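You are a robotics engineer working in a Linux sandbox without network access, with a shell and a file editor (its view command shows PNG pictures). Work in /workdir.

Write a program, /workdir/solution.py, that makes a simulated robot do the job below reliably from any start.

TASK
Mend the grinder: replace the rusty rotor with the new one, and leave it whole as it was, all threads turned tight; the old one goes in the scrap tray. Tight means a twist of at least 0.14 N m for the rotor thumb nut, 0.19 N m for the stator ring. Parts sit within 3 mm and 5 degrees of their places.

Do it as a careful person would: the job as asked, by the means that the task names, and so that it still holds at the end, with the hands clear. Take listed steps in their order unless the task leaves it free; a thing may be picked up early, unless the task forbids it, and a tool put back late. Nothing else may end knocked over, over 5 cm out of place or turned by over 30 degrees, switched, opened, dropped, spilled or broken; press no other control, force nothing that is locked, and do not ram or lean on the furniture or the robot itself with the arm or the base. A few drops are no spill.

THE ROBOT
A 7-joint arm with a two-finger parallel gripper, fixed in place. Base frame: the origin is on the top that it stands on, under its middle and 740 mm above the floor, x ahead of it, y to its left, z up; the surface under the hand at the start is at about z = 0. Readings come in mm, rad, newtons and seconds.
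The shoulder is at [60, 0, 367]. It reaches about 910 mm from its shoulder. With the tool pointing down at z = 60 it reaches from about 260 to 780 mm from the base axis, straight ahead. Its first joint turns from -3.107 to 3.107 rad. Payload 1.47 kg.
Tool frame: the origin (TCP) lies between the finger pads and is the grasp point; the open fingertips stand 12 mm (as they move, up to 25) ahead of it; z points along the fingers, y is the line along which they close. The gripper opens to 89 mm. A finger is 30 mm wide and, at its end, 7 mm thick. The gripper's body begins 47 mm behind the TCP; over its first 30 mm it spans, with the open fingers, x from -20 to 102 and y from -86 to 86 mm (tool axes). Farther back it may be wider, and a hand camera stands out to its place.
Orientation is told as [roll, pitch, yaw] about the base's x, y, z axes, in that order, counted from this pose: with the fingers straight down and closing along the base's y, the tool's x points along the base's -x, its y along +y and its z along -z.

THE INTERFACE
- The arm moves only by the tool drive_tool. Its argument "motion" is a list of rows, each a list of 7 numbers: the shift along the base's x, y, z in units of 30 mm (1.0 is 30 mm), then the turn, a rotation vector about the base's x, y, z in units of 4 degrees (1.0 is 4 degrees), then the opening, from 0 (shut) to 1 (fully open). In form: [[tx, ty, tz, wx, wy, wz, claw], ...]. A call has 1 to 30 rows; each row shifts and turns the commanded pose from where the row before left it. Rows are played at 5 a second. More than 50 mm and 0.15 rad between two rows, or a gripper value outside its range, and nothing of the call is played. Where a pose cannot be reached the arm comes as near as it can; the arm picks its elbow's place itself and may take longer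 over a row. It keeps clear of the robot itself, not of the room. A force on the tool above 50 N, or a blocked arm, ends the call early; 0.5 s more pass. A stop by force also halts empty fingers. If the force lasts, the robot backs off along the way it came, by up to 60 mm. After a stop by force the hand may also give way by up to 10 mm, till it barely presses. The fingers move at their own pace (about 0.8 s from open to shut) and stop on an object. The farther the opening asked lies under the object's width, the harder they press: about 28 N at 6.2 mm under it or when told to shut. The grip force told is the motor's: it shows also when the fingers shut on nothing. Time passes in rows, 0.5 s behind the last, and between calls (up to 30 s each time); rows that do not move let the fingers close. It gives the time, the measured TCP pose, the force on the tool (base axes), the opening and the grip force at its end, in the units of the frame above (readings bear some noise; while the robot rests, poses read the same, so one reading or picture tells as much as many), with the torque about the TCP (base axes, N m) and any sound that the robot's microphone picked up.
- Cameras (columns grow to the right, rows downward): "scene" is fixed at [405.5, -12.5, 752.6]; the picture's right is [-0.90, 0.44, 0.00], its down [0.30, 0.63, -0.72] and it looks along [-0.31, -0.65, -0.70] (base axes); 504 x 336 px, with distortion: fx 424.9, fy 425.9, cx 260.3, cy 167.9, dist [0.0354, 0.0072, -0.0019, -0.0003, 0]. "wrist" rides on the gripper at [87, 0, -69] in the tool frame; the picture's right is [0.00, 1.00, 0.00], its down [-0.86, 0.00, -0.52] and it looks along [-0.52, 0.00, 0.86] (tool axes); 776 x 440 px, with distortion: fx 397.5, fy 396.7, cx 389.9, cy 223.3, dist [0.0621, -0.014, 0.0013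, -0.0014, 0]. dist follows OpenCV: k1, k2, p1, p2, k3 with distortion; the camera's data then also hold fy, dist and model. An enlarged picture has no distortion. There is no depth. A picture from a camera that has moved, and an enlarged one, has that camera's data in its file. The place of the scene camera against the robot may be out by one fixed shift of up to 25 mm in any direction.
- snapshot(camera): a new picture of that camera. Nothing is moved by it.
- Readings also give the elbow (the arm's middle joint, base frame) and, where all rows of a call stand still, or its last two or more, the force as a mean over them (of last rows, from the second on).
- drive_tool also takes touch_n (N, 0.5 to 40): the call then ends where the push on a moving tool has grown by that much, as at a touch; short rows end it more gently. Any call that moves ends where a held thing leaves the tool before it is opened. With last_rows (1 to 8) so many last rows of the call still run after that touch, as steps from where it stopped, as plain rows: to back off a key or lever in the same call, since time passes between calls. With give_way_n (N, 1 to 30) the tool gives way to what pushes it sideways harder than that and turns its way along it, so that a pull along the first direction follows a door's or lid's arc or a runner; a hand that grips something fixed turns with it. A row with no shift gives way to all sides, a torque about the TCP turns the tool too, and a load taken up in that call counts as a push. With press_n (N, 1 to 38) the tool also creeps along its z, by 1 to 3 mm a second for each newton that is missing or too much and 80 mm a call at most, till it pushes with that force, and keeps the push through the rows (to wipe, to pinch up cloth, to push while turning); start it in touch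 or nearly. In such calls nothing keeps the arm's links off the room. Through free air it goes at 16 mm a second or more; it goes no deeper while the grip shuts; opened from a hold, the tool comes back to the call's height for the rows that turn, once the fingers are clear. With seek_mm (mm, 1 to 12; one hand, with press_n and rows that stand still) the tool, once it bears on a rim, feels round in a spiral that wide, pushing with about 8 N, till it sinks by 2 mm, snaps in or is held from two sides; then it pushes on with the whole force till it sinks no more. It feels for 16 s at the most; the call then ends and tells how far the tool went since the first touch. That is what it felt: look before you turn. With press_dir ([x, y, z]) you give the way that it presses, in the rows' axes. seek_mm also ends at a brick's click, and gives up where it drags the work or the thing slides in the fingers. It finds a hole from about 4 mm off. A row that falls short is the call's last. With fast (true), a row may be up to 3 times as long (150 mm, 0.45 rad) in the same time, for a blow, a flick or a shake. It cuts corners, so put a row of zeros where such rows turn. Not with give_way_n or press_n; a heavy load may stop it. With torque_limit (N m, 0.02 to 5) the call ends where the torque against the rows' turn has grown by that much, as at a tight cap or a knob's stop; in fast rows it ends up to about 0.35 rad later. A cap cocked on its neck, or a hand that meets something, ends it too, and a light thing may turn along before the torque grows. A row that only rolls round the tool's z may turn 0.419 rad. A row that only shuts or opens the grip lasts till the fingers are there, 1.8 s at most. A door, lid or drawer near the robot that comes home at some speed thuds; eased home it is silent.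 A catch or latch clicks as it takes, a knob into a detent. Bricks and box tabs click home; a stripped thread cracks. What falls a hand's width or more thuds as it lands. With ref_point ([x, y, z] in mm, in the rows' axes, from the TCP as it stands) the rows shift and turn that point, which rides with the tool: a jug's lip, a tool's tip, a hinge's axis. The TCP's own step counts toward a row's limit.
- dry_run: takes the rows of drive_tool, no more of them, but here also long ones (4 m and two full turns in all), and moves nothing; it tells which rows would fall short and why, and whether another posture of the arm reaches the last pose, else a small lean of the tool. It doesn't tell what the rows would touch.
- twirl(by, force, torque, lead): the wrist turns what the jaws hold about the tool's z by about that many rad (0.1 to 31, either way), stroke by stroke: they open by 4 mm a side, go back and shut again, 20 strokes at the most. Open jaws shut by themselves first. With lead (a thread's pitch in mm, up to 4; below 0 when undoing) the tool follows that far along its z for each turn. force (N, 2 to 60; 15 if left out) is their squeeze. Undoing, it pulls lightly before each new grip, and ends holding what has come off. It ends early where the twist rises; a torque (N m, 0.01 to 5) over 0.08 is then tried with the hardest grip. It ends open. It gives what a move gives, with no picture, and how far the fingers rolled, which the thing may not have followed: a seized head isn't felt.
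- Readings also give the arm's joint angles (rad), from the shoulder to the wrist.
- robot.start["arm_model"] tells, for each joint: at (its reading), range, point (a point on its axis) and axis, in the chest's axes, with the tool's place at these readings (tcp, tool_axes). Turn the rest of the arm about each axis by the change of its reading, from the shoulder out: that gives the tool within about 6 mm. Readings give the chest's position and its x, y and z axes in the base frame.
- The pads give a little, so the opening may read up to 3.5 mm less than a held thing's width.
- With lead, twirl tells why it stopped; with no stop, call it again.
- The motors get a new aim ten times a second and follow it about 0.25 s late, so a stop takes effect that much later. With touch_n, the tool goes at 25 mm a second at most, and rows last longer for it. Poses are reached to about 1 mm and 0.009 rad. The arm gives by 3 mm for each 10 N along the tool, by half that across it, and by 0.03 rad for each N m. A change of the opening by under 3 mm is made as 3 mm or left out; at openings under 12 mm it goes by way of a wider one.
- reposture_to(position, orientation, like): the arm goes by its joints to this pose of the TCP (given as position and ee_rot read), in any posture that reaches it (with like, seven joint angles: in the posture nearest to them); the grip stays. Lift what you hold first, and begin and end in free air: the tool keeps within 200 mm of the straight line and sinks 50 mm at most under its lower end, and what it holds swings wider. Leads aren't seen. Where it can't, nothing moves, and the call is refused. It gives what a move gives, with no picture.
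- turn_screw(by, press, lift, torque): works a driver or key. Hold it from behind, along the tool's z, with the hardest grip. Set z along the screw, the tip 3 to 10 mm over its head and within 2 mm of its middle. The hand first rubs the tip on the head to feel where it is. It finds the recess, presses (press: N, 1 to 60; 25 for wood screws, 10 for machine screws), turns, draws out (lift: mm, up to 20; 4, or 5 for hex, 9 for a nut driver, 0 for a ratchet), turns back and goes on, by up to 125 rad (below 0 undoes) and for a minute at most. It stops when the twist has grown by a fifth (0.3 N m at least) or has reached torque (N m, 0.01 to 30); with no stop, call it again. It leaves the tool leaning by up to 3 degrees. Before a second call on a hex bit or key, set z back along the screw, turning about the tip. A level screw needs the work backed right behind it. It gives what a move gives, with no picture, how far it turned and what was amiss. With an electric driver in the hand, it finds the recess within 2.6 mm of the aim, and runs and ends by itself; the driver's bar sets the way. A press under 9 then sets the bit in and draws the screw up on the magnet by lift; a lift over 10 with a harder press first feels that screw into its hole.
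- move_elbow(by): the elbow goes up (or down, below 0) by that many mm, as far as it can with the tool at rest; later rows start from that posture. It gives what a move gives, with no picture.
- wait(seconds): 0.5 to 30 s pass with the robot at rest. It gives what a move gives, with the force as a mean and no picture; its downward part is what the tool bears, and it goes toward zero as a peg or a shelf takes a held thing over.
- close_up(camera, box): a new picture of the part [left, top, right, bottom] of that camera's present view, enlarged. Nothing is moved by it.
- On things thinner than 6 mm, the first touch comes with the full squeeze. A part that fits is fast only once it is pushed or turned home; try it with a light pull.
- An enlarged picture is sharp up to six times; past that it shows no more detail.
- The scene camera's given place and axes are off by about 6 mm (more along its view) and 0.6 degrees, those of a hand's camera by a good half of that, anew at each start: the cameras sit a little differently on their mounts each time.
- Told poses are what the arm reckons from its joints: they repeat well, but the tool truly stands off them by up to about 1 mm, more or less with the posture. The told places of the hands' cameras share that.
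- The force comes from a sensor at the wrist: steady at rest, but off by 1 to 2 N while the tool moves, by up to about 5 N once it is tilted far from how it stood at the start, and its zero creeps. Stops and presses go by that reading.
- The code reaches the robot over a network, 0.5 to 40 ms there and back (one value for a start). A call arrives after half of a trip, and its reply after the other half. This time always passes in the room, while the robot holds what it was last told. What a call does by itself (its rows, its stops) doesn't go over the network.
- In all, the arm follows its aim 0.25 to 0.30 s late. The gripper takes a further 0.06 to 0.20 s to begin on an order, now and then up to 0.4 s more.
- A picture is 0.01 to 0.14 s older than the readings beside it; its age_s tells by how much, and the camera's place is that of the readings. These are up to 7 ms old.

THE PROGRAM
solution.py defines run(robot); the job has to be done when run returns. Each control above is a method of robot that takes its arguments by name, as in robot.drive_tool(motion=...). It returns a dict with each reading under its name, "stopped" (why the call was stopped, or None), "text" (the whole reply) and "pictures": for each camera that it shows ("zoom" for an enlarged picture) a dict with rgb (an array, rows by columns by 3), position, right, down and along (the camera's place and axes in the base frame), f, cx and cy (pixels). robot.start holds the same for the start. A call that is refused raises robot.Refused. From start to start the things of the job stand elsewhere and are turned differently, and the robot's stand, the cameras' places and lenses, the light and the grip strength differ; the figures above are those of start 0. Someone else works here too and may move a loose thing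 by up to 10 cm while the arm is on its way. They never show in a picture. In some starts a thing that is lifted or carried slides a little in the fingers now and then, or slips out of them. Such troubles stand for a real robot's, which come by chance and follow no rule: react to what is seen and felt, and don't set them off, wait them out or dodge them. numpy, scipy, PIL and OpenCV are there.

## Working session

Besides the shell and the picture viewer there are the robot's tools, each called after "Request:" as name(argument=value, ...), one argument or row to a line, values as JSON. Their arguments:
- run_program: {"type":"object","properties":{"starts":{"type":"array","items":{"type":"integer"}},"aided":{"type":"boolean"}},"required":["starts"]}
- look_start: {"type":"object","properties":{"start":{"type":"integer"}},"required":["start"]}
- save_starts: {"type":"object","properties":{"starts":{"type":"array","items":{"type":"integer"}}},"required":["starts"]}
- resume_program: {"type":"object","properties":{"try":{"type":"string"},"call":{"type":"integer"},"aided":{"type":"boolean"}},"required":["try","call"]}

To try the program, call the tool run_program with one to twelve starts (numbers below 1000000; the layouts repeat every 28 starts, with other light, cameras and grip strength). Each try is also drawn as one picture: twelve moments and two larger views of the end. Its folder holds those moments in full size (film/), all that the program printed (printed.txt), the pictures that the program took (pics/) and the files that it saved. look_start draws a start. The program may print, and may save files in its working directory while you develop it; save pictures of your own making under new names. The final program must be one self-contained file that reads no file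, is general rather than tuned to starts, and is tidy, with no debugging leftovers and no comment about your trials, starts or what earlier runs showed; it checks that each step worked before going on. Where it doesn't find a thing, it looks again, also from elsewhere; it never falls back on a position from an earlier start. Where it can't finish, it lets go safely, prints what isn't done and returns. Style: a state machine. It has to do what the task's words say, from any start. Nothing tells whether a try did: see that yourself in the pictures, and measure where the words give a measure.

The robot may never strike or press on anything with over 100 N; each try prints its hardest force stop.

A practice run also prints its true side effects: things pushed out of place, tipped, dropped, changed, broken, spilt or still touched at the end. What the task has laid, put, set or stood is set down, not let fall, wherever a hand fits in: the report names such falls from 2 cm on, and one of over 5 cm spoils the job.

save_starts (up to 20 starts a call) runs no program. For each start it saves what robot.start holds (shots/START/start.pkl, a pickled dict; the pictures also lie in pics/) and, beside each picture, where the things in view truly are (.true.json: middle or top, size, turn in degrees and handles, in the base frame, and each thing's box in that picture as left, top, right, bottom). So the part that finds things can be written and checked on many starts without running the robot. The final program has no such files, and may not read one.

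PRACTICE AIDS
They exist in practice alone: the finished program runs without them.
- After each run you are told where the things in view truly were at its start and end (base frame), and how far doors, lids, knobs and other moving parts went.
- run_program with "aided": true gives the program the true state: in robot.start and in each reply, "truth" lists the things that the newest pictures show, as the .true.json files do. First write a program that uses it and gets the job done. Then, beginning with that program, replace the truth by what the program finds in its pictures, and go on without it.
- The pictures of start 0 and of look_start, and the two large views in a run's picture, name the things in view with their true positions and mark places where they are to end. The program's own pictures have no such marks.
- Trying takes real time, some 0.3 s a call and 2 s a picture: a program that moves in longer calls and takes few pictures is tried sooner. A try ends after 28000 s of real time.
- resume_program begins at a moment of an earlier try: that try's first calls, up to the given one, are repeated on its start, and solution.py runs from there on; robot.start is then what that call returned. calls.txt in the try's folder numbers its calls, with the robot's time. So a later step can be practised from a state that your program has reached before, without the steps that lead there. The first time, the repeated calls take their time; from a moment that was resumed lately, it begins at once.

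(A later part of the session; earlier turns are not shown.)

View /workdir/runs/080_start383/film.png

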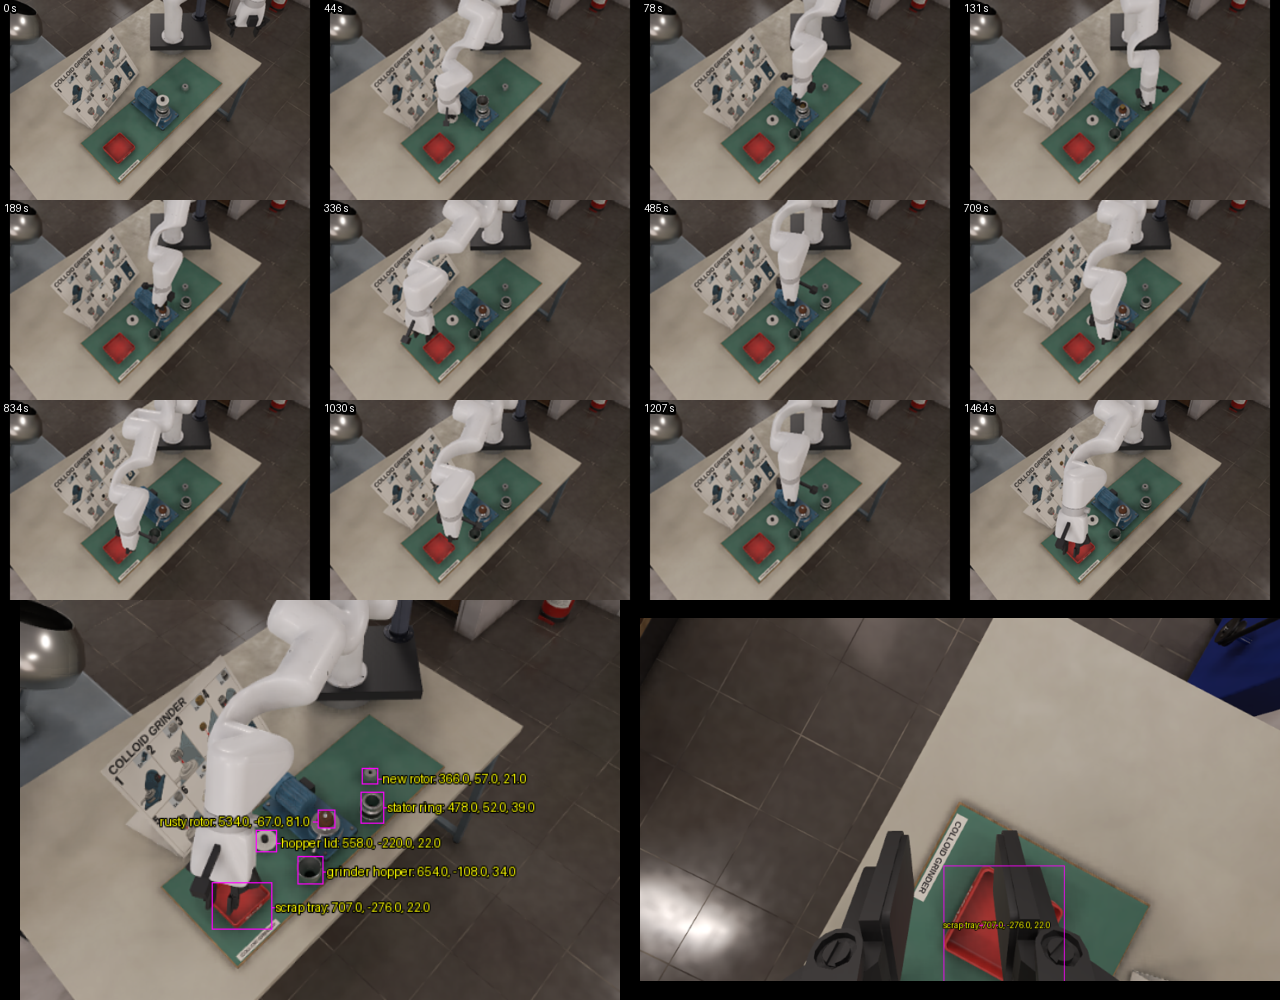

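```bash
cd /workdir && sed -n 1,480p solution.py
```

```text
"""Replace the rusty rotor of the colloid grinder and put the grinder together again.

Lengths are in mm and angles in rad, in the robot's base frame unless told otherwise.
The grinder's frame has its origin on the spindle, v towards the motor and u towards the switch.
"""
from contextlib import suppress
from dataclasses import dataclass
from functools import partial
from itertools import combinations, product

import cv2
import numpy as np
from scipy.ndimage import gaussian_filter
from scipy.optimize import least_squares
from scipy.spatial.transform import Rotation

FULL_OPENING = 88.8
CAMERA = (87.0, 0.0, -69.0)     # the wrist camera's place in the tool frame
FINGER_AHEAD = 25.0         # the fingertips stand this far ahead of the TCP at most
STROKE = 2.0                # the wrist rolls this far to either side
TRIES = 20                  # faults that one step may have
WRIST = (247.0, 76.0)       # the wrist lies this far behind the TCP and beside the tool's axis
ARM_LENGTH = 637.0          # from the shoulder to the wrist, with the elbow still a little bent
NEAREST = 260.0             # least distance of the hand from the shoulder's axis

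TABLE_Z, BOARD_Z, TRAY_Z, PLATE_Z = 0.0, 9.0, 13.0, 22.0
MOTOR_TOP, SWITCH_TOP, SPINDLE_TOP, FLANGE_TOP = 104.0, 85.0, 103.0, 58.0
TRAY_TOP, ROBOT_FOOT_TOP = 35.0, 90.0
BACK_OF_BOARD = 185.0       # v behind which the leaflet stands
LEAFLET_WIDTH = 420.0
LEAFLET_STEPS = (60.0, 130.0, 200.0, 270.0)     # it leans back, so its room is kept free in steps of these heights

# colours as (least hue, greatest hue, least saturation)
GREEN, BLUE, RED = (120, 186, 0.2), (188, 230, 0.32), (-15, 10, 0.32)
BRASS, RUST = (29, 60, 0.3), (7, 29, 0.28)


class Fault(Exception):
    """A step did not work; the job can go on once the robot has looked again."""


class OutOfReach(Fault):
    """The arm fell short of a pose."""


class Stuck(Exception):
    """The job cannot be finished."""


@dataclass(eq=False)
class Part:
    """A round part. Heights other than `seat` count from its foot."""
    name: str
    seat: float             # z of the foot in the whole grinder
    grip: float             # height of the TCP when it is held
    width: float            # what the fingers read when it is held
    profile: list           # (radius, height) of its outer rims, from the foot up
    circles: list           # (radius, height) of the edges that show from above
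    tilts: tuple            # degrees by which its axis is off the upright when it has fallen over
    waist: float = 14.0     # height at which it is gripped when it has fallen over
    likeness: float = 0.56  # how well its edges must agree with the pictures then
    colour: tuple = None    # of its top face; None for bare steel or white
    pitch: float = 0.0
    thread: float = 0.0     # length of thread in engagement
    twist: float = 0.0      # least twist that counts as tight, N m
    flanks: list = None     # the edges that show while it is held, if they are others
    foot: np.ndarray = None     # where it was seen last
    turned: float = 0.0         # how far the hand has turned it in all

    def __post_init__(self):
        self.radius, self.height = np.max(self.profile, 0)
        self.opening = self.width + 20
        self.viewed_from = max(self.grip, self.height) + 75

    def underside(self, upright):
        """How far it reaches below its middle when the cosine of its tilt is `upright`."""
        return max(r * np.sqrt(1 - upright ** 2) + (self.height / 2 - h) * upright for r, h in self.profile)


@dataclass
class Grip:
    """A way to take a fallen part."""
    cost: float
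    aim: np.ndarray
    heading: float
    askew: float            # the turn from the part's top to the camera's side of the hand
    width: float
    opening: float


@dataclass
class Leaflet:
    """Its foot in the grinder's frame. Till that is measured, all the room behind the board counts as taken."""
    middle: tuple = (0.0, BACK_OF_BOARD + 25)
    turn: float = 0.0
    half_width: float = 330.0

    def offsets(self, uv):
        """How far places are along its foot and behind it."""
        return (uv - self.middle) @ unit(self.turn + np.array([0, np.pi / 2])).T

    def covers(self, uv):
        along, behind = self.offsets(uv)
        return abs(along) < self.half_width and behind > -10


def grinder_parts():
    """The parts from the top down, and the new rotor."""
    rotor = dict(seat=69, grip=28, width=39.5, tilts=(90, 107, 180),
                 profile=[(5.3, 0), (19.3, 0), (20, 11), (16, 24), (5.3, 24)],
                 circles=[(15.92, 24.4), (5.27, 24.4)])
    return (Part('hopper lid', seat=152, grip=36, width=18, tilts=(140, 180), waist=8, likeness=0.7,
                 profile=[(26, 0), (26, 7), (29.7, 7), (29.7, 9), (9, 9), (9, 26)],
                 circles=[(29.7, 9)]),
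            Part('hopper', seat=109, grip=49, width=58, tilts=(74, 90, 180), waist=40,
                 profile=[(14.5, 0), (17, 0), (17, 10.4), (24, 10.4), (29, 31), (29, 50), (27.2, 50)],
                 circles=[(27.15, 50.4), (28.75, 50.4)]),
            Part('stator ring', seat=59, grip=40, width=57, tilts=(90, 180), waist=30, likeness=0.48,
                 profile=[(23, 0), (28, 0), (28, 21.4), (29, 21.4), (29, 41.5), (25, 48.3), (25, 60), (18, 60)],
                 circles=[(17.87, 59), (24.9, 59)],
                 flanks=[(24.75, 60), (24.9, 48.3), (29, 41.5), (29, 21.4), (28, 15)],
                 pitch=1.5, thread=5, twist=0.19),
            Part('thumb nut', seat=93, grip=28, width=23.5, tilts=(90,), likeness=0.54, colour=BRASS,
                 profile=[(4.2, 0), (11.7, 0), (11.7, 14), (4.2, 14)],
                 circles=[(10.88, 14.4), (4.25, 14.4)],
                 pitch=1.25, thread=8, twist=0.14),
            Part('rusty rotor', colour=RUST, **rotor),
            Part('new rotor', **rotor))


# ---------------------------------------------------------------- geometry

def unit(angle):
    return np.stack([np.cos(angle), np.sin(angle)], -1)


def wrap(angle):
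    return (angle + np.pi) % (2 * np.pi) - np.pi


def at(xy, z):
    """The points of the plan xy at the height z."""
    xy = np.asarray(xy, float)[..., :2]
    return np.concatenate([xy, np.full(xy.shape[:-1] + (1,), float(z))], -1)


def apart(a, b):
    """Distance in the plan."""
    return np.linalg.norm(np.asarray(a)[..., :2] - np.asarray(b)[..., :2], axis=-1)


def off_line(points, start, end):
    """Distance in the plan from the straight way between start and end."""
    points, start, end = (np.asarray(p)[..., :2] for p in (points, start, end))
    way = end - start
    share = np.clip(np.sum((points - start) * way, -1) / (np.sum(way * way, -1) + 1e-6), 0, 1)
    return apart(points, start + share[..., None] * way)


def grid(middle, cells, step):
    """A square of points in the plan, `cells` steps to each side of its middle."""
    line = np.arange(-cells, cells + 1) * step
    return np.asarray(middle, float)[:2] + np.stack(np.meshgrid(line, line, indexing='ij'), -1)


def attitude(heading, lean):
    """The tool's turn from straight down: camera towards `heading`, fingers leaning that way."""
    return Rotation.from_euler('xyz', [0, lean, heading + np.pi])


def tool_axes(heading, lean):
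    """The tool's x, y and z as columns."""
    return attitude(heading, lean).as_matrix() * [-1, 1, -1]


# ---------------------------------------------------------------- pictures

def edge_field(rgb):
    """Per pixel a complex number: its size (0 to 1) tells of an edge, its angle is twice that of the edge's normal."""
    down, right = np.gradient(cv2.GaussianBlur(np.sqrt(rgb + 8), (0, 0), 1.2), axis=(0, 1))
    return ((down + 1j * right) ** 2).sum(-1) / ((down ** 2 + right ** 2).sum(-1) + 0.05)


class View:
    """A picture and its camera. `mount` corrects the camera's told place and turn, in its own axes."""

    def __init__(self, picture, mount=np.zeros(6)):
        self.picture = picture
        self.rgb = np.asarray(picture['rgb'], np.float32)
        self.remount(mount)

    def remount(self, mount):
        axes = np.array([self.picture[key] for key in ('right', 'down', 'along')], float).T
        self.eye = np.array(self.picture['position'], float) + axes @ mount[:3]
        self.axes = axes @ Rotation.from_rotvec(mount[3:]).as_matrix()

    def rays(self, points):
        return (points - self.eye) @ self.axes

    def pixels(self, points):
        """The columns and rows at which points show, and which of them lie in the picture."""
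        camera, rays = self.picture, self.rays(points)
        x, y = np.moveaxis(np.clip(rays[..., :2] / np.maximum(rays[..., 2:], 1e-3), -1.5, 1.5), -1, 0)
        k1, k2, p1, p2, k3 = camera.get('dist', [0] * 5)
        r2 = x * x + y * y
        gain = 1 + r2 * (k1 + r2 * (k2 + r2 * k3))
        column = camera['cx'] + camera['f'] * (x * gain + 2 * p1 * x * y + p2 * (r2 + 2 * x * x))
        row = camera['cy'] + camera.get('fy', camera['f']) * (y * gain + p1 * (r2 + 2 * y * y) + 2 * p2 * x * y)
        rows, columns = self.rgb.shape[:2]
        return column, row, (column > 1) & (column < columns - 2) & (row > 1) & (row < rows - 2)

    def colours(self, points):
        """The colours at a 2-D array of points, and which of them lie in the picture."""
        column, row, seen = self.pixels(points)
        rgb = cv2.remap(self.rgb, column.astype(np.float32), row.astype(np.float32), cv2.INTER_CUBIC,
                        borderMode=cv2.BORDER_REPLICATE)
        return np.maximum(rgb, 0), seen

    def shows(self, colour, points):
        """Which of the points have that colour."""
        rgb, seen = self.colours(points)
        hue, saturation, value = np.moveaxis(cv2.cvtColor(rgb, cv2.COLOR_RGB2HSV), -1, 0)
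        return seen & ((hue - colour[0]) % 360 < colour[1] - colour[0]) & (saturation > colour[2]) & (value > 15)

    def meet(self, rays, z):
        """Where rays, in the camera's axes, meet the height z."""
        ways = rays @ self.axes.T
        return self.eye + ways * (z - self.eye[2]) / ways[:, 2:]

    def circle_scores(self, near, cells, step, radius, z):
        """For each middle on a grid, how much of a level circle round it runs along edges (0 to 1)."""
        rim = int(radius / step) + 5
        rgb, seen = self.colours(at(grid(near, cells + rim, step), z))
        edges = edge_field(rgb) * seen
        x, y = np.moveaxis(grid((0, 0), rim, step), -1, 0)
        band = np.exp(-0.5 * ((np.hypot(x, y) - radius) / step) ** 2)
        band, twice = band / band.sum(), 2 * np.arctan2(y, x)
        scores = cv2.filter2D(edges.real, -1, band * np.cos(twice)) + cv2.filter2D(edges.imag, -1, band * np.sin(twice))
        return scores[rim:-rim, rim:-rim]

    def candidates(self, circles, near, reach, least):
        """Feet at the height of `near` and within `reach` of it over which such circles show, best first."""
        step = float(np.clip((self.eye[2] - near[2] - circles[0][1]) / 280, 0.5, 1.2))
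        cells = int(reach / step)
        scores = np.mean([self.circle_scores(near, cells, step, r, near[2] + h) for r, h in circles], 0)
        peaks = (scores >= cv2.dilate(scores, np.ones((15, 15)))) & (scores > least)
        return at(grid(near, cells, step)[peaks], near[2])[np.argsort(-scores[peaks])][:6]

    def edge(self, middle, radius, span):
        """Rays to the strongest edge within `span` of a level circle, at 72 places round it."""
        ways = unit(np.arange(72) * np.pi / 36)
        radii = radius + np.arange(-span - 0.5, span + 0.51, 0.1)
        rgb, seen = self.colours(at(middle[:2] + ways[:, None] * radii[:, None], middle[2]))
        slope = np.linalg.norm(np.gradient(cv2.GaussianBlur(rgb, (9, 1), 2.0), axis=1), axis=-1)[:, 4:-4]
        best = slope.argmax(1)
        clear = (best > 0) & (best < slope.shape[1] - 1) & seen.all(1) & (slope.max(1) > 0.8)
        return self.rays(at(middle[:2] + ways * radii[best + 4, None], middle[2])[clear])

    def fit(self, circles, foot, level=True):
        """The foot that fits the circles' edges best, and for each circle the share of it that agrees.

        With `level` the foot keeps its height; without, the circles' size in the picture tells it.
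        """
        def misses(guess):
            z = foot[2] if level else guess[2]
            return [apart(self.meet(rays, z + h), guess) - r for rays, (r, h) in zip(edges, circles)]

        foot = np.array(foot, float)
        for span in (1.0, 0.7):
            edges = [self.edge(foot + [0, 0, h], r, span) for r, h in circles]
            if sum(map(len, edges)) < 12:
                return foot, np.zeros(len(circles))
            foot = least_squares(lambda guess: np.concatenate(misses(guess)), foot, loss='cauchy', f_scale=0.2).x
        return foot, np.array([np.sum(np.abs(miss) < 0.4) / 72 for miss in misses(foot)])

    def resembles(self, part, foot):
        """Whether the top face of a part at that foot has the part's colours."""
        ways = unit(np.arange(36) * np.pi / 18)[:, None]
        radius, height = part.circles[0]
        face = at(foot[:2] + ways * radius * np.array([[0.6], [0.8]]), foot[2] + height)
        if part.colour:
            return self.shows(part.colour, face).mean() > 0.5
        if part.height > height + 10:
            knob = at(foot[:2] + ways * [[2], [5]], foot[2] + part.height)
            return np.median(self.colours(knob)[0]) < 0.55 * np.median(self.colours(face)[0])
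        return part.height > 30 or max(self.shows(c, face).mean() for c in (RUST, BRASS)) < 0.3

    def measure(self, circles, near):
        """The foot of a part that may have slid from `near`, also up or down, or None."""
        fits = [self.fit(circles, foot, level=False) for rise in (0, -3, 3, -6, -10)
                for foot in self.candidates(circles, near + [0, 0, rise], 16, 0.15)[:1]]
        foot, shares = max(fits, key=lambda fit: fit[1].mean(), default=(None, np.zeros(1)))
        return foot if shares.mean() > 0.3 else None

    def find(self, part, near, reach, least=0.42):
        """The foot of the part, if it stands within `reach` of `near` and at least that share of its edges shows."""
        fits = [self.fit(part.circles, foot) for foot in self.candidates(part.circles, near, reach, least - 0.02)]
        for foot, shares in sorted(fits, key=lambda fit: -fit[1].mean()):
            if shares.min() > 0.6 * least and shares.mean() > least and self.resembles(part, foot):
                return foot
        return None


def largest_patch(mask):
    count, labels, stats, _ = cv2.connectedComponentsWithStats(mask.astype(np.uint8))
    return labels == 1 + stats[1:, cv2.CC_STAT_AREA].argmax() if count > 1 else mask


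def without_specks(mask, size):
    return cv2.morphologyEx(mask.astype(np.uint8), cv2.MORPH_OPEN, np.ones((size, size)))


def filled(mask):
    """The convex hull of a mask."""
    hull = np.zeros(mask.shape, np.uint8)
    if mask.any():
        cv2.fillConvexPoly(hull, cv2.convexHull(cv2.findNonZero(mask.astype(np.uint8))), 1)
    return hull > 0


def white_balance(colours):
    """The gains of red, green and blue that take the tint out of the lighter of these colours."""
    white = np.percentile(np.reshape(colours, (-1, 3)), 80, axis=0) + 1
    return white.mean() / white


def spot_grinder(picture):
    """Roughly the middle of the blue machine on the green board, or None."""
    view = View(dict(picture, rgb=picture['rgb'] * white_balance(picture['rgb'])))
    plan = grid((0, 0), 250, 4.0)
    green = without_specks(view.shows(GREEN, at(plan, BOARD_Z)), 3)
    board = filled(largest_patch(cv2.dilate(green, np.ones((9, 9)))))
    blue = largest_patch(view.shows(BLUE, at(plan, MOTOR_TOP / 2)) & board)
    return plan[blue].mean(0) if blue.sum() > 300 else None


def edge_pieces(part, poses, eye):
    """Short pieces of the part's rims and outline in each pose: both their ends, and which the eye can see.

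    A pose is a row of the part's middle and of the way from its foot to its top. The eye sees a rim or a face
    as far round the axis as the cosine of that angle stays above a limit.
    """
    def unhidden(radius, height):
        share = np.clip((slices - height) / (along - height), 1e-6, 0.99)
        near, far = (1 - share) * radius, share * distance
        limits = ((np.interp(slices, h, r) - 0.5) ** 2 - near ** 2 - far ** 2) / (2 * near * far)
        return np.where(share > 1e-6, limits, -2).max(1, keepdims=True)

    r, h = (np.array(part.profile, float) - [0, part.height / 2]).T
    slices = np.arange(h[0] + 0.4, h[-1], 3.6)
    axes, sight = poses[:, 3:], eye - poses[:, :3]
    along = np.sum(sight * axes, -1, keepdims=True)
    distance = np.linalg.norm(sight - along * axes, axis=-1, keepdims=True)
    across = (sight - along * axes) / distance
    faces = (r[:-1] + np.diff(r) * (along - h[:-1]) / (np.diff(h) + 1e-6)) / distance
    bends = np.diff(np.arctan2(np.diff(h), np.diff(r)), prepend=-1, append=4)
    angles = np.arange(16) * np.pi / 8
    ends, visible = [], []
    for k in np.flatnonzero(bends > 0.45):
        rim = at(1.02 * r[k] * unit(angles[:, None] + [-0.2, 0.2]), h[k])
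        ends.append(np.broadcast_to(rim, (len(poses), *rim.shape)))
        limit = faces[:, max(k - 1, 0):k + 1].min(1, keepdims=True)
        visible.append(np.cos(angles) > np.maximum(limit, unhidden(r[k], h[k])))
    for k in np.flatnonzero(np.diff(h) > 4):
        ways = unit(np.arccos(np.clip(faces[:, k, None, None], -1, 1)) * [[1], [-1]])
        stops = np.linspace((r[k], h[k]), (r[k + 1], h[k + 1]), int((h[k + 1] - h[k]) / 6) + 2)
        for piece in np.stack([stops[:-1], stops[1:]], 1):
            ends.append(at(ways * piece[:, :1], 0) + piece[:, 1:] * [0, 0, 1])
            visible.append((np.abs(faces[:, [k, k]]) < 1) & (faces[:, [k]] > unhidden(*piece.mean(0))))
    frames = np.stack([across, np.cross(axes, across), axes], 1)
    return poses[:, None, None, :3] + np.concatenate(ends, 1) @ frames[:, None], np.concatenate(visible, 1)


def edge_agreement(views, fields, part, poses):
    """For each pose, how much of the part's edges runs along edges in the views (0 to 1)."""
    agreeing = shown = whole = 0
    for view, field in zip(views, fields):
        ends, visible = edge_pieces(part, poses, view.eye)
        column, row, seen = view.pixels(ends)
        seen = seen.all(-1)
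        way = np.diff(row + 1j * column)[..., 0] * visible
        edges = field[tuple(np.rint(line.mean(-1) * seen).astype(int) for line in (row, column))]
        agreeing -= np.sum(seen * np.abs(way) * (edges * np.exp(-2j * np.angle(way))).real, 1)
        shown += np.sum(seen * np.abs(way), 1)
        whole += np.sum(np.abs(way), 1)
    return agreeing / np.maximum(shown, 0.6 * whole)


def resting_poses(part, points):
    """The poses in which the part may have come to rest on these points."""
    axes = [(*np.sin(tilt) * unit(yaw), np.cos(tilt)) for tilt in np.radians((0, 25) + part.tilts)
            for yaw in np.linspace(0, 2 * np.pi, int(17.9 * np.sin(tilt)) + 1, endpoint=False)]
    return np.vstack([np.c_[points + [0, 0, part.underside(axis[2])], np.tile(axis, (len(points), 1))]
                      for axis in axes])


def best_pose(views, part, poses, spindle):
    """How well (0 to 1) the best pose at or near one of these agrees with the views, and that pose.

    Poses in line with the spindle are left out, since the grinder's own rims agree with them.
    """
    fields = [edge_field(view.rgb) for view in views]
    for view, field in zip(views, fields):
        column, row, seen = view.pixels(poses[:, :3])
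        busy = gaussian_filter(np.abs(field), part.radius)[(row * seen).astype(int), (column * seen).astype(int)]
        poses = poses[~seen | (busy > 0.12)]
    if not len(poses):
        return 0.0, None
    steps = np.diag([1, 1, 1, 0.05, 0.05, 0.05])
    steps, tries = np.vstack([np.zeros(6), steps, -steps]), poses[:, None]
    for blur, keep, step in ((3, 200, 2.0), (2, 60, 1.5), (1, 20, 0.9), (0.7, 5, 0.4)):
        blurred = [gaussian_filter(field, blur) for field in fields]
        for _ in range(3):
            batches = np.array_split(tries.reshape(-1, 6), tries.size // 12000 + 1)
            scores = np.hstack([edge_agreement(views, blurred, part, some) for some in batches]).reshape(len(tries), -1)
            scores *= (apart(tries, spindle) > 9) | (np.abs(tries[..., 5]) < 0.97)
            best = np.argsort(-scores.max(1))[:keep]
            poses = tries[best, scores[best].argmax(1)]
            tries = poses[:, None] + step * steps
            tries[..., 3:] /= np.linalg.norm(tries[..., 3:], axis=-1, keepdims=True)
    return scores.max(), poses[0]


def calibrate(views, lid, feet):
    """The wrist camera's mount and the lid's foot that agree best with these views of the lid."""
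    def misses(guess):
        parts = [guess[:3] / 3.5, guess[3:6] / 0.007]
        for view, rays in zip(views, edges):
            view.remount(guess[:6])
            parts.append(apart(view.meet(rays, lid.seat + height), guess[6:]) - radius)
        return np.concatenate(parts)

    radius, height = lid.circles[0]
    guess = np.r_[np.zeros(6), np.mean(feet, 0)[:2]]
    for span in (3.0, 1.5, 1.0):
        edges = [view.edge(foot + [0, 0, height], radius, span) for view, foot in zip(views, feet)]
        guess = least_squares(misses, guess, x_scale=[1] * 3 + [0.005] * 3 + [1] * 2, loss='soft_l1').x
        error = np.median(np.abs(misses(guess)[6:]))
        feet = [at(guess[6:], lid.seat)] * len(views)
    return guess[:6], feet[0], error


# ---------------------------------------------------------------- the arm

class Arm:
    """Drives the tool and keeps track of its commanded pose: aim, heading and lean."""

    def __init__(self, robot):
        self.robot, self.now = robot, robot.start
        self.shoulder = np.add(self.now['chest position'], self.now['arm_model']['point'][1])
        self.opening = min(self.now['grip_width'], FULL_OPENING)
        self.heading = self.bearing(self.position) - self.now['joint angles'][6]
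        self.adopt_measured_pose()

    @property
    def position(self):
        return np.array(self.now['position'], float)

    @property
    def roll(self):
        """How far the wrist is rolled from the pose in which the camera is on the side away from the shoulder."""
        return self.bearing(self.aim) - self.heading

    @property
    def axes(self):
        return Rotation.from_euler('xyz', self.now['ee_rot']).as_matrix() * [-1, 1, -1]

    @property
    def twisted(self):
        """Whether the upper arm or the forearm has turned over, or is about to."""
        return abs(self.now['joint angles'][2]) > 1.5 or abs(self.now['joint angles'][4]) > 1.3 or self.lean > 1

    def adopt_measured_pose(self):
        self.aim, self.turn = self.position, Rotation.from_euler('xyz', self.now['ee_rot'])
        self.heading += wrap(self.now['ee_rot'][2] - np.pi - self.heading)
        self.lean = self.now['ee_rot'][1] if self.now['ee_rot'][1] > 0.03 else 0.0

    def bearing(self, point):
        return np.arctan2(point[1] - self.shoulder[1], point[0] - self.shoulder[0])
```

```bash
cd /workdir && sed -n 480,960p solution.py
```

```text
    def reach(self, z, lean=0.0, roll=0.0):
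        """How far from the shoulder's axis the TCP gets at that height, with a margin."""
        distances, drop = np.arange(NEAREST, 920), self.shoulder[2] - z
        along = drop * np.cos(lean) + distances * np.sin(lean) * np.cos(roll)
        across = np.sqrt(np.maximum(distances ** 2 + drop ** 2 - along ** 2, 0))
        return distances[np.hypot(along - WRIST[0], across - WRIST[1]) < ARM_LENGTH].max(initial=NEAREST)

    def lean_for(self, point):
        """The least lean with which the TCP reaches the point."""
        distance = apart(point, self.shoulder)
        return next((lean for lean in np.arange(0, 0.7, 0.05) if self.reach(point[2], lean) >= distance), 0.7)

    def within_reach(self, point, heading=0.0, lean=0.0):
        """The nearest point on the same bearing and at the same height that the TCP gets to."""
        bearing = self.bearing(point)
        distance = np.clip(apart(point, self.shoulder), NEAREST, self.reach(point[2], lean, bearing - heading))
        return at(self.shoulder[:2] + distance * unit(bearing), point[2])

    def play(self, poses, **limits):
        """Goes through (aim, heading, lean) poses. Tells whether one of the given limits stopped it."""
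        for first in range(0, len(poses), 30):
            rows, origin, last_aim, last_turn = [], self.aim, self.aim, self.turn
            for aim, heading, lean in poses[first:first + 30]:
                turn = attitude(heading, lean)
                rotation = (turn * last_turn.inv()).as_rotvec() / np.radians(4)
                rows.append([*(aim - last_aim) / 30, *rotation, self.opening / FULL_OPENING])
                last_aim, last_turn = aim, turn
            self.now = self.robot.drive_tool(motion=np.array(rows).tolist(), **limits)
            self.aim, self.turn, self.heading, self.lean = aim, turn, heading, lean
            stopped, text = self.now['stopped'], self.now['text']
            if "row's line" in text:
                way = (aim - origin) / max(np.linalg.norm(aim - origin), 1e-6)
                self.aim = origin + way * ((self.position - origin) @ way)
            elif stopped or 'out of reach' in text or 'press_n' in limits:
                self.adopt_measured_pose()
            if limits and stopped and ('asked' in stopped or 'sank' in stopped):
                return True
            if stopped:
                raise Fault(stopped)
            if 'out of reach' in text:
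                raise OutOfReach('a pose is out of reach')
        return False

    def move(self, aim, heading=None, step=40.0, rate=0.13, rest=0, **limits):
        """Goes straight to `aim` in rows of `step` mm and `rate` rad at most, then stands for `rest` rows."""
        shift, turn = aim - self.aim, 0.0 if heading is None else heading - self.heading
        count = int(np.ceil(max(1, np.linalg.norm(shift) / step, abs(turn) / rate)))
        shares = np.minimum(np.arange(1, count + rest + 1) / count, 1)
        return self.play([(self.aim + s * shift, self.heading + s * turn, self.lean) for s in shares], **limits)

    def move_z(self, z, **options):
        return self.move(at(self.aim, z), **options)

    def rise_to(self, z, **options):
        """Goes up with the tool turned as it is, as far as the joints allow that."""
        for _ in range(8):
            with suppress(OutOfReach):
                return self.move(self.within_reach(at(self.aim, z), self.heading, self.lean), **options)
        raise Fault('the hand does not get up')

    def settle(self, aim, heading=None, **options):
        """Comes to rest at `aim` in free air, and makes up for what the commanded place has drifted."""
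        self.move(aim, heading, rest=1, **options)
        if np.linalg.norm(self.position - aim) > 1.1:
            self.aim = self.position
            self.move(aim, rest=1)

    def arc(self, aim, heading, lean, step):
        """The poses from the present one to the given one, on an arc round the shoulder."""
        here = np.array([apart(self.aim, self.shoulder), self.bearing(self.aim), self.aim[2], self.heading, self.lean])
        there = np.array([apart(aim, self.shoulder), self.bearing(aim), aim[2], heading, lean])
        way = there - here
        length = np.linalg.norm([way[0], way[1] * max(here[0], there[0]), way[2]])
        count = int(np.ceil(max(1, length / step, np.hypot(way[3], way[4]) / 0.13)))
        stops = np.linspace(here, there, count + 1)
        return [(at(self.shoulder[:2] + r * unit(b), z), h, tilt) for r, b, z, h, tilt in stops]

    def swing(self, aim, heading, lean):
        self.follow(self.arc(aim, heading, lean, 45)[1:])

    def follow(self, poses):
        self.play([(self.within_reach(*pose), *pose[1:]) for pose in poses])

    def raise_elbow(self, slack=0.7):
        """Long wrist rolls and strong leans let the elbow sink to one side; this brings it up again."""
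        if abs(self.now['joint angles'][2]) > slack:
            self.now = self.robot.move_elbow(by=200)

    def unwind(self):
        """Brings the arm back to its usual posture, high over the table."""
        bearing = self.bearing(self.aim)
        with suppress(Fault):
            self.rise_to(max(self.aim[2], 380))
        if self.position[2] < 300:
            raise Fault('the hand is too low for a change of posture')
        self.now = self.robot.reposture_to(position=at(self.shoulder[:2] + 500 * unit(bearing), 380).tolist(),
                                           orientation=[0, 0, float(wrap(bearing + np.pi))],
                                           like=[float(bearing), 0.1, 0, 1.6, 0, 1.3, 0])
        self.heading = bearing
        self.adopt_measured_pose()

    def travel(self, aim, heading, lean=0.0):
        """Swings the empty hand to a pose, and sees to it that the arm keeps its usual posture."""
        for _ in range(2):
            if self.twisted:
                self.unwind()
            self.raise_elbow()
            self.swing(aim, heading, lean)
            if not self.twisted:
                break

    def set_opening(self, opening):
        self.opening = opening
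        self.move(self.aim)


def hand_outline(opening):
    """Points on those sides of the fingers, the gripper's body and the wrist that may face down, in the tool frame."""
    fingers = [(x, side * (opening / 2 + y), z) for x in (-15, 15) for side in (-1, 1)
               for y, z in ((0, FINGER_AHEAD), (8, FINGER_AHEAD), (14, 0), (22, -20), (35, -35))]
    body = [(x, y, -47) for x in np.linspace(-20, 102, 7) for y in np.linspace(-86, 86, 9)]
    camera = [(115, y, -77) for y in (-50, 0, 50)]
    wrist = [(x, y, z) for z in np.linspace(-77, -300, 7) for x, y in ((-55, 0), (-40, -40), (-40, 40))]
    wrist += [(0, y, z) for z in (-210, -255, -300) for y in (-120, -80, 80, 120)]
    return np.array(fingers + body + camera + wrist, float)


# ---------------------------------------------------------------- the job

class Job:
    """The state machine. Each state is a method that returns the next state."""

    def __init__(self, robot):
        self.robot, self.arm = robot, Arm(robot)
        self.parts = self.lid, self.hopper, self.ring, self.nut, self.old_rotor, self.new_rotor = grinder_parts()
        covers = [self.lid, self.hopper, self.ring, self.nut]
        self.steps = ([(part, 'board') for part in covers] + [(self.old_rotor, 'tray')]
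                      + [(part, 'grinder') for part in [self.new_rotor] + covers[::-1]])
        self.mount, self.gains = np.zeros(6), np.ones(3)
        self.camera_offset = np.zeros(3)    # between the told places of the wrist camera and of the tool
        self.views = []
        self.axis = self.frame = self.tray = self.board = None
        self.leaflet = Leaflet()
        self.rows = [45, -110]  # v of the rows of places in which a lost part is sought
        self.hold = None        # the held part's foot in the tool frame
        self.width = 0.0        # what the fingers should read while they hold it
        self.grip_lean = 0.0    # how the hand leant when it took it
        self.tipped = None      # if it is held tipped: its tilt, and the turn from its top to the camera's side
        self.top_way = 0.0      # where the top of the part that was put down tipped last pointed
        self.faults = 0         # of the present step: how often something went wrong,
        self.missed = []        # where the part was sought or reached for in vain,
        self.spots = []         # where it was to be put down,
        self.headings = []      # and the headings with which the hand did not get it when it had fallen

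    def run(self):
        state = self.find_grinder
        try:
            while state:
                try:
                    state = state()
                except (Fault, self.robot.Refused) as fault:
                    state = self.after_fault(fault)
        except Stuck as reason:
            self.give_up(reason)

    @property
    def part(self):
        return self.steps[0][0]

    # ------------------------------------------------------------ what stands where

    def to_base(self, uv):
        return self.axis + np.asarray(uv, float) @ self.frame

    def to_grinder(self, points):
        return (np.asarray(points)[..., :2] - self.axis) @ self.frame.T

    def on_axis(self, part):
        return part.foot is not None and apart(part.foot, self.axis) < 12

    def place_of(self, part, view):
        """Where the part stands: on the grinder, in the tray or on the board."""
        if self.on_axis(part):
            return 'grinder'
        return 'tray' if self.floor_shows(view, RED, part.foot, part.radius + np.array([4, 8])) else 'board'

    def standing(self):
        return [part for part in self.parts if part.foot is not None and (self.hold is None or part is not self.part)]

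    def others(self):
        return [part for part in self.standing() if part is not self.part]

    def column_top(self, parts=None):
        """The top of the spindle and of these parts on it; of all standing parts, if none are given."""
        tops = [part.foot[2] + part.height for part in parts or self.standing() if self.on_axis(part)]
        return max([SPINDLE_TOP] + tops)

    def gaps(self, points):
        """How far points are beside and above each of the things that stand about, but for the part in work."""
        uv = self.to_grinder(points)
        blocks = [  # the points as seen from its middle, half sizes, radius of the corners, top
            (uv - (0, 56), (60, 114), 0, PLATE_Z + 2),
            (uv - (0, 115), (40, 60), 0, MOTOR_TOP),
            (uv - (50, 115), (15, 25), 0, SWITCH_TOP),
            (uv - (-55, -22), (22, 12), 0, FLANGE_TOP),
            (uv, (0, 0), 45, FLANGE_TOP),
            (uv, (0, 0), 30, self.column_top()),
            (uv - self.to_grinder(self.tray), (57, 57), 0, TRAY_TOP),
            (uv - self.to_grinder((0, 0)), (0, 0), 200, ROBOT_FOOT_TOP)]
        blocks += [(self.leaflet.offsets(uv) - (0, 90 + top / 2), (self.leaflet.half_width, 120), 0, top)
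                   for top in LEAFLET_STEPS]
        blocks += [(uv - self.to_grinder(part.foot), (0, 0), r, part.foot[2] + h)
                   for part in self.others() for r, h in part.profile]
        outside = np.array([np.abs(offsets) - half for offsets, half, *_ in blocks])
        radii, tops = np.array([block[2:] for block in blocks]).T[..., None, None]
        beside = np.linalg.norm(np.maximum(outside, 0), axis=-1) + np.minimum(outside.max(-1), 0) - radii
        return beside, points[..., 2] - tops

    def clearance(self, outlines):
        """For each outline, its least distance from the things that stand about."""
        return np.maximum(*self.gaps(outlines)).min((0, 2))

    def best_heading(self, foot, wanted, lean, askew=0.0):
        """A heading near the wanted one that leaves the open hand room at the part in work, and how much room.

        With `askew` there has to be room also for the hand turned by that much.
        """
        rolls = np.arange(-2.8, 2.81, 0.1)
        if lean:    # a slight lean is for reaching out; a strong one goes to the side, where the wrist stays high
            rolls = np.zeros(1) if lean < 1 else rolls[np.abs(np.abs(rolls) - 1.5) < 0.55]
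        headings = self.arm.bearing(foot) - rolls
        outline = hand_outline(self.part.opening if self.hold is None else self.width + 20)
        outline -= self.nominal_hold(lean)
        room = np.min([self.clearance(np.array([foot + outline @ tool_axes(h + turn, lean).T for h in headings]))
                       for turn in {0, askew}], 0)
        if lean > 1:
            room[[self.arm.reach(60, lean, roll) < apart(foot, self.arm.shoulder) + 25 for roll in rolls]] = -np.inf
        best = np.argmax(np.minimum(room, 22) + 5 * np.minimum(room, 5) - 4 * np.abs(headings - wanted))
        return headings[best], room[best]

    def nominal_hold(self, lean):
        """The foot of the part in work in the tool frame, so that the fingertips stay above it."""
        height = self.part.grip + 15 * np.sin(lean) - FINGER_AHEAD * (1 - np.cos(lean))
        return tool_axes(0, lean).T @ [12 * np.sin(lean), 0, -height]

    def parking_spot(self, leans, askew=0.0):
        """A bare spot of the board near the grinder, and a heading and a lean with which the hand has room there."""
        plan, bare = self.board
        inside = cv2.distanceTransform(bare.astype(np.uint8), cv2.DIST_L2, 5) * apart(plan[0, 0], plan[0, 1])
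        spots, inside = plan[::4, ::4].reshape(-1, 2), inside[::4, ::4].ravel()
        distance = apart(spots, self.arm.shoulder)
        others = np.min([apart(spots, part.foot) for part in self.standing()], 0)
        near, far = 390 if leans[0] < 1 else 490, self.arm.reach(220) - 10
        radius = self.part.radius
        usable = (inside > radius - 4) & (others > radius + 36) & (distance > near - 90) & (distance < far)
        cramped = (inside <= radius + 5) | (others <= 75) | (distance <= near - 60)
        cost = (apart(spots, self.axis) / 10 + np.maximum(50 - inside, 0) + np.maximum(105 - others, 0) / 2
                + np.maximum(near - distance, 0) / 5 + sum(40 * (apart(spots, tried) < 40) for tried in self.spots))
        cost += 200 * cramped
        for other in self.others():     # a part is better not carried over another one
            cost += 12 * (off_line(other.foot, self.axis, spots) < radius + other.radius + 10)
        for end in (self.tray, self.new_rotor.foot):
            cost += 12 * (off_line(spots, self.axis, end) < radius + self.new_rotor.radius + 10)
        wanted, best, best_cost = self.arm.heading - askew, None, np.inf
        for index, lean in product(np.flatnonzero(usable)[np.argsort(cost[usable])], leans):
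            if cost[index] >= best_cost:
                break
            foot = at(spots[index], BOARD_Z)
            heading, room = self.best_heading(foot, wanted, lean, askew)
            total = cost[index] + 3 * max(20 - room, 0) + 15 * abs(wanted - heading) + 200 * (leans[0] - lean)
            if room > 5 and total < best_cost:
                best, best_cost = (foot, heading, lean), total
        if best is None:
            raise Stuck('there is no room on the board')
        self.spots.append(best[0])
        return best

    def floor_at(self, xy):
        """The height of what a loose part would stand on there."""
        uv, (plan, bare) = self.to_grinder(xy), self.board
        cells = np.clip((xy[..., :2] - plan[0, 0]) / apart(plan[0, 0], plan[0, 1]), 0, len(plan) - 1).astype(int)
        on_plate = (np.abs(uv - (0, 56)) < (60, 114)).all(-1)
        in_tray = np.abs(uv - self.to_grinder(self.tray)).max(-1) < 50
        on_board = filled(without_specks(bare, 7))[cells[..., 0], cells[..., 1]]
        return np.select([on_plate, in_tray, on_board], [PLATE_Z, TRAY_Z, BOARD_Z], TABLE_Z)

    def resting_places(self, middle, reach):
        """Points round `middle` on which a fallen part may lie: those of the free floor, and those on the grinder."""
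        plan = grid(middle, int(reach / 5), 5.0).reshape(-1, 2)
        plan = plan[apart(plan, middle) < reach]
        floor = np.c_[plan, self.floor_at(plan)]
        free = np.all([apart(plan, part.foot) > part.radius + 8 for part in self.others()], 0)
        heights = np.arange(self.column_top(self.others()), FLANGE_TOP - 1, -9)[:6]
        return (floor[free & (self.clearance(floor[:, None] + [0, 0, 35]) > 0)],
                np.vstack([at(plan[apart(plan, self.axis) < 42], z) for z in heights]))

    # ------------------------------------------------------------ moving and looking

    def over_leaflet(self, *places):
        """If one of the places is behind the board, the TCP's height at which the gripper's body clears the leaflet."""
        return LEAFLET_STEPS[-1] - 40 if self.to_grinder(places)[:, 1].max() > BACK_OF_BOARD else 0.0

    def fly(self, aim, heading, lean=0.0):
        """Takes the empty hand to a pose, over everything on the board."""
        arm = self.arm
        cruise = max(max(self.column_top(), MOTOR_TOP) + FINGER_AHEAD + 22, self.over_leaflet(arm.aim, aim))
        if apart(aim, arm.aim) < 15 and abs(heading - arm.heading) < 0.2:
            cruise = min(cruise, aim[2])
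        if arm.aim[2] < cruise - 1:
            arm.rise_to(cruise)
        arm.travel(at(aim, max(cruise, aim[2])), heading, lean)
        arm.settle(arm.within_reach(aim, heading, lean))

    def carry(self, aim, heading, lean=0.0):
        """Takes the held part to above that pose, as low as the things on the way allow."""
        arm, part = self.arm, self.part
        poses = arm.arc(at(aim, arm.aim[2]), heading, lean, 22)
        rim = self.hold + at(part.radius * unit(np.arange(12) * np.pi / 6), 0)
        outline = np.vstack([hand_outline(self.width), rim])
        points = np.array([at(place, 0) + outline @ tool_axes(*turn).T for place, *turn in poses])
        beside, above = self.gaps(points)
        least = np.maximum(np.where(beside < 15, 13 - above, 0).max(0), BOARD_Z + 28 - points[..., 2]).max(1)
        least = np.minimum(np.maximum.accumulate(least), np.maximum.accumulate(least[::-1])[::-1])
        way, z = [], arm.aim[2]
        for start, end, level in zip(poses, poses[1:], np.maximum(least[:-1], least[1:])):
            if abs(level - z) > 10:
                way += [(at(start[0], s), *start[1:]) for s in np.linspace(z, level, int(abs(level - z) / 40) + 2)]
                way += way[-1:] * (level > z).item()
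            way.append((at(end[0], z := level), *end[1:]))
        arm.follow(way + way[-1:])

    def look(self):
        picture = self.robot.snapshot(camera='wrist')['pictures']['wrist']
        rgb, position = picture['rgb'] * self.gains, picture['position'] - self.camera_offset
        return View(dict(picture, rgb=rgb, position=position), self.mount)

    def look_from(self, aim, roll=0.0):
        """A picture from a pose near `aim`; the hand leans to see what lies beyond its reach."""
        lean = 0.0 if roll else min(self.arm.lean_for(aim), 0.5)
        self.fly(aim, self.arm.bearing(aim) - roll, lean)
        return self.look()

    def views_round(self, place, z):
        """Pictures of a place from three sides."""
        for roll in (0.0, 1.6, -1.6):
            yield self.look_from(at(place[:2] + (z - 125) * 0.4 * unit(self.arm.bearing(place) - roll), z), roll)

    def board_views(self):
        """Pictures along the board, from high up."""
        across = np.arctan2(*self.frame[1, ::-1])
        for u, side in ((170, -1), (-170, -1), (-100, 1), (100, 1), (300, -1), (-300, -1)):
            aim = self.to_base((u, 45 + 75 * side))
            roll = np.clip(wrap(self.arm.bearing(aim) - across - (side < 0) * np.pi), -2.4, 2.4)
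            yield self.look_from(at(aim, 300), roll + 0.01)

    def find_tray(self, view):
        """The middle of the red tray, if all of it shows."""
        plan = grid(self.axis, 160, 3.0)
        red = filled(largest_patch(view.shows(RED, at(plan, TRAY_TOP - 8))))
        whole = view.colours(at(plan, TRAY_TOP - 8))[1][cv2.dilate(red.astype(np.uint8), np.ones((5, 5))) > 0].all()
        return plan[red].mean(0) if whole and red.sum() * 9 > 95 ** 2 else None

    def in_sight(self, view, points):
        """Which of the points are hidden neither by the fingers nor by the held part."""
        arm = self.arm
        lines = (np.linspace(points, view.eye, 60) - arm.position) @ arm.axes
        x, y, z = np.moveaxis(lines, -1, 0)
        hidden = (np.abs(x) < 17) & (np.abs(np.abs(y) - arm.now['grip_width'] / 2 - 5) < 8) & (z < FINGER_AHEAD + 2)
        if self.hold is not None:
            x, y, z = np.moveaxis((lines - self.hold) @ tool_axes(0, self.grip_lean).T, -1, 0)
            radii, heights = np.transpose(self.part.profile)
            hidden |= np.hypot(x, y) < np.interp(z, heights, radii + 2, left=0, right=0)
        return ~hidden.any(0)

    def floor_shows(self, view, colour, foot, radii):
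        """Whether the floor has that colour at these distances from a foot, on the camera's side of it."""
        ways = unit(self.arm.heading + np.linspace(-1.4, 1.4, 15))[:, None]
        points = at(foot[:2] + ways * np.array(radii)[:, None], foot[2])
        in_sight = self.in_sight(view, points)
        return np.sum(view.shows(colour, points) & in_sight) > 0.75 * in_sight.sum()

    def may_lower(self, view, colour, foot, radii):
        """Whether the place under the held part looks free. Once several did not, the touch alone decides."""
        return self.floor_shows(view, colour, foot, radii) or len(self.spots) > 3

    def expect_part(self, view, reach):
        """The foot of the part in work, which should stand within `reach` of where it was left."""
        part = self.part
        foot = view.find(part, part.foot, reach)
        if foot is None and self.on_axis(part) and part.seat + part.height < SPINDLE_TOP:
            foot = view.find(part, part.foot, 4, least=0.27)    # the spindle hides half of its bore
        if foot is None:
            raise Fault(f'the {part.name} is not where it was left')
        return foot

    def held(self):
        return self.arm.opening == 0 and abs(self.arm.now['grip_width'] - self.width) < 4

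    def close_on(self, width, slack=0.0):
        """Shuts the fingers and checks that they hold something of that width, give or take `slack`."""
        self.arm.set_opening(0)
        self.width = float(np.clip(self.arm.now['grip_width'], width - slack, width + slack))
        if not self.held():
            raise Fault(f'the fingers missed the {self.part.name}')

    def reach_round(self, aim, top, width, slack=0.0):
        """Lowers the open fingers round the part, whose top is at that height, and closes them."""
        arm = self.arm
        arm.move(at(aim, top + FINGER_AHEAD + 12))
        if arm.move(aim, step=6, rest=1, touch_n=5):
            if arm.position[2] > aim[2] + 5:
                raise Fault(f'the fingers met something on their way round the {self.part.name}')
            arm.move_z(arm.position[2] + 1.5)
        self.close_on(width, slack)
        self.hold, self.grip_lean = tool_axes(arm.heading, arm.lean).T @ (self.part.foot - arm.aim), arm.lean

    def check_hold(self):
        """Takes a picture, measures in it how the part sits in the fingers, and returns it."""
        view, arm = self.look(), self.arm
        foot = view.measure(self.part.flanks or self.part.circles, arm.position + arm.axes @ self.hold)
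        if foot is not None:
            hold = arm.axes.T @ (foot - arm.position)
            if abs(hold[1]) < 1.5:
                self.hold = hold * [1, 0, 1]
        return view

    def held_foot(self):
        return self.arm.aim + tool_axes(self.arm.heading, self.arm.lean) @ self.hold

    def aim_for(self, foot, heading, lean=0.0):
        """Where the TCP has to be for the held part to stand at `foot`."""
        return foot - tool_axes(heading, lean) @ self.hold

    def let_go(self, gap=20):
        """Opens the fingers and draws them off the part."""
        arm, part = self.arm, self.part
        if self.hold is not None:
            part.foot = self.held_foot()
            part.turned += arm.heading
        self.hold = self.tipped = None
        arm.set_opening(max(arm.opening, self.width + gap))
        if arm.aim[2] < 220:
            arm.rise_to(arm.aim[2] + 45, step=20)

    # ------------------------------------------------------------ states: getting to know the place

    def find_grinder(self):
        """Looks for the lid: first where the scene camera shows the grinder, then all round the robot."""
        arm = self.arm
        if abs(arm.now['joint angles'][2]) > 0.4:
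            arm.unwind()
        arm.rise_to(max(arm.aim[2], 340))
        middle = spot_grinder(self.robot.snapshot(camera='scene')['pictures']['scene'])
        places = [arm.shoulder[:2] + 560 * unit(bearing) for bearing in np.arange(-1.6, 1.7, 0.4)]
        for place in ([] if middle is None else [middle] * 2) + places:
            aim = arm.within_reach(at(place, 330))
            roll = 0.0 if abs(arm.roll) > 1 and apart(aim, arm.aim) < 5 else np.copysign(STROKE, arm.roll)
            arm.travel(aim, arm.bearing(aim) - roll)
            arm.move(aim)
            for foot in (view := self.look()).candidates(self.lid.circles, at(aim, self.lid.seat), 220, 0.5):
                if view.resembles(self.lid, foot):
                    self.axis = foot[:2]
                    return self.calibrate_camera
        raise Stuck('the grinder was not found')

    def calibrate_camera(self):
        """Sees the lid from all sides, which tells where the spindle is and how the wrist camera sits and tints."""
        arm, side = self.arm, np.copysign(1, self.arm.roll)
        views, feet, offsets = [], [], []
        self.camera_offset, self.gains = np.zeros(3), np.ones(3)
        for roll, z, shift in ((2.4, 225, (0, 0)), (1.2, 320, (-30, 50)), (0.0, 225, (-25, -45)),
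                               (-1.2, 290, (-35, 45)), (-2.4, 225, (0, 0))):
            heading = arm.bearing(self.axis) - side * roll
            aim = arm.within_reach(at(self.axis + shift @ unit(heading + np.array([0, np.pi / 2])), z))
            arm.travel(aim, heading)
            arm.move(aim)
            view = View(self.look().picture)
            offsets.append(view.eye - arm.position - arm.axes @ CAMERA)
            for foot in view.candidates(self.lid.circles, at(self.axis, self.lid.seat), 30, 0.4)[:1]:
                views.append(view)
```

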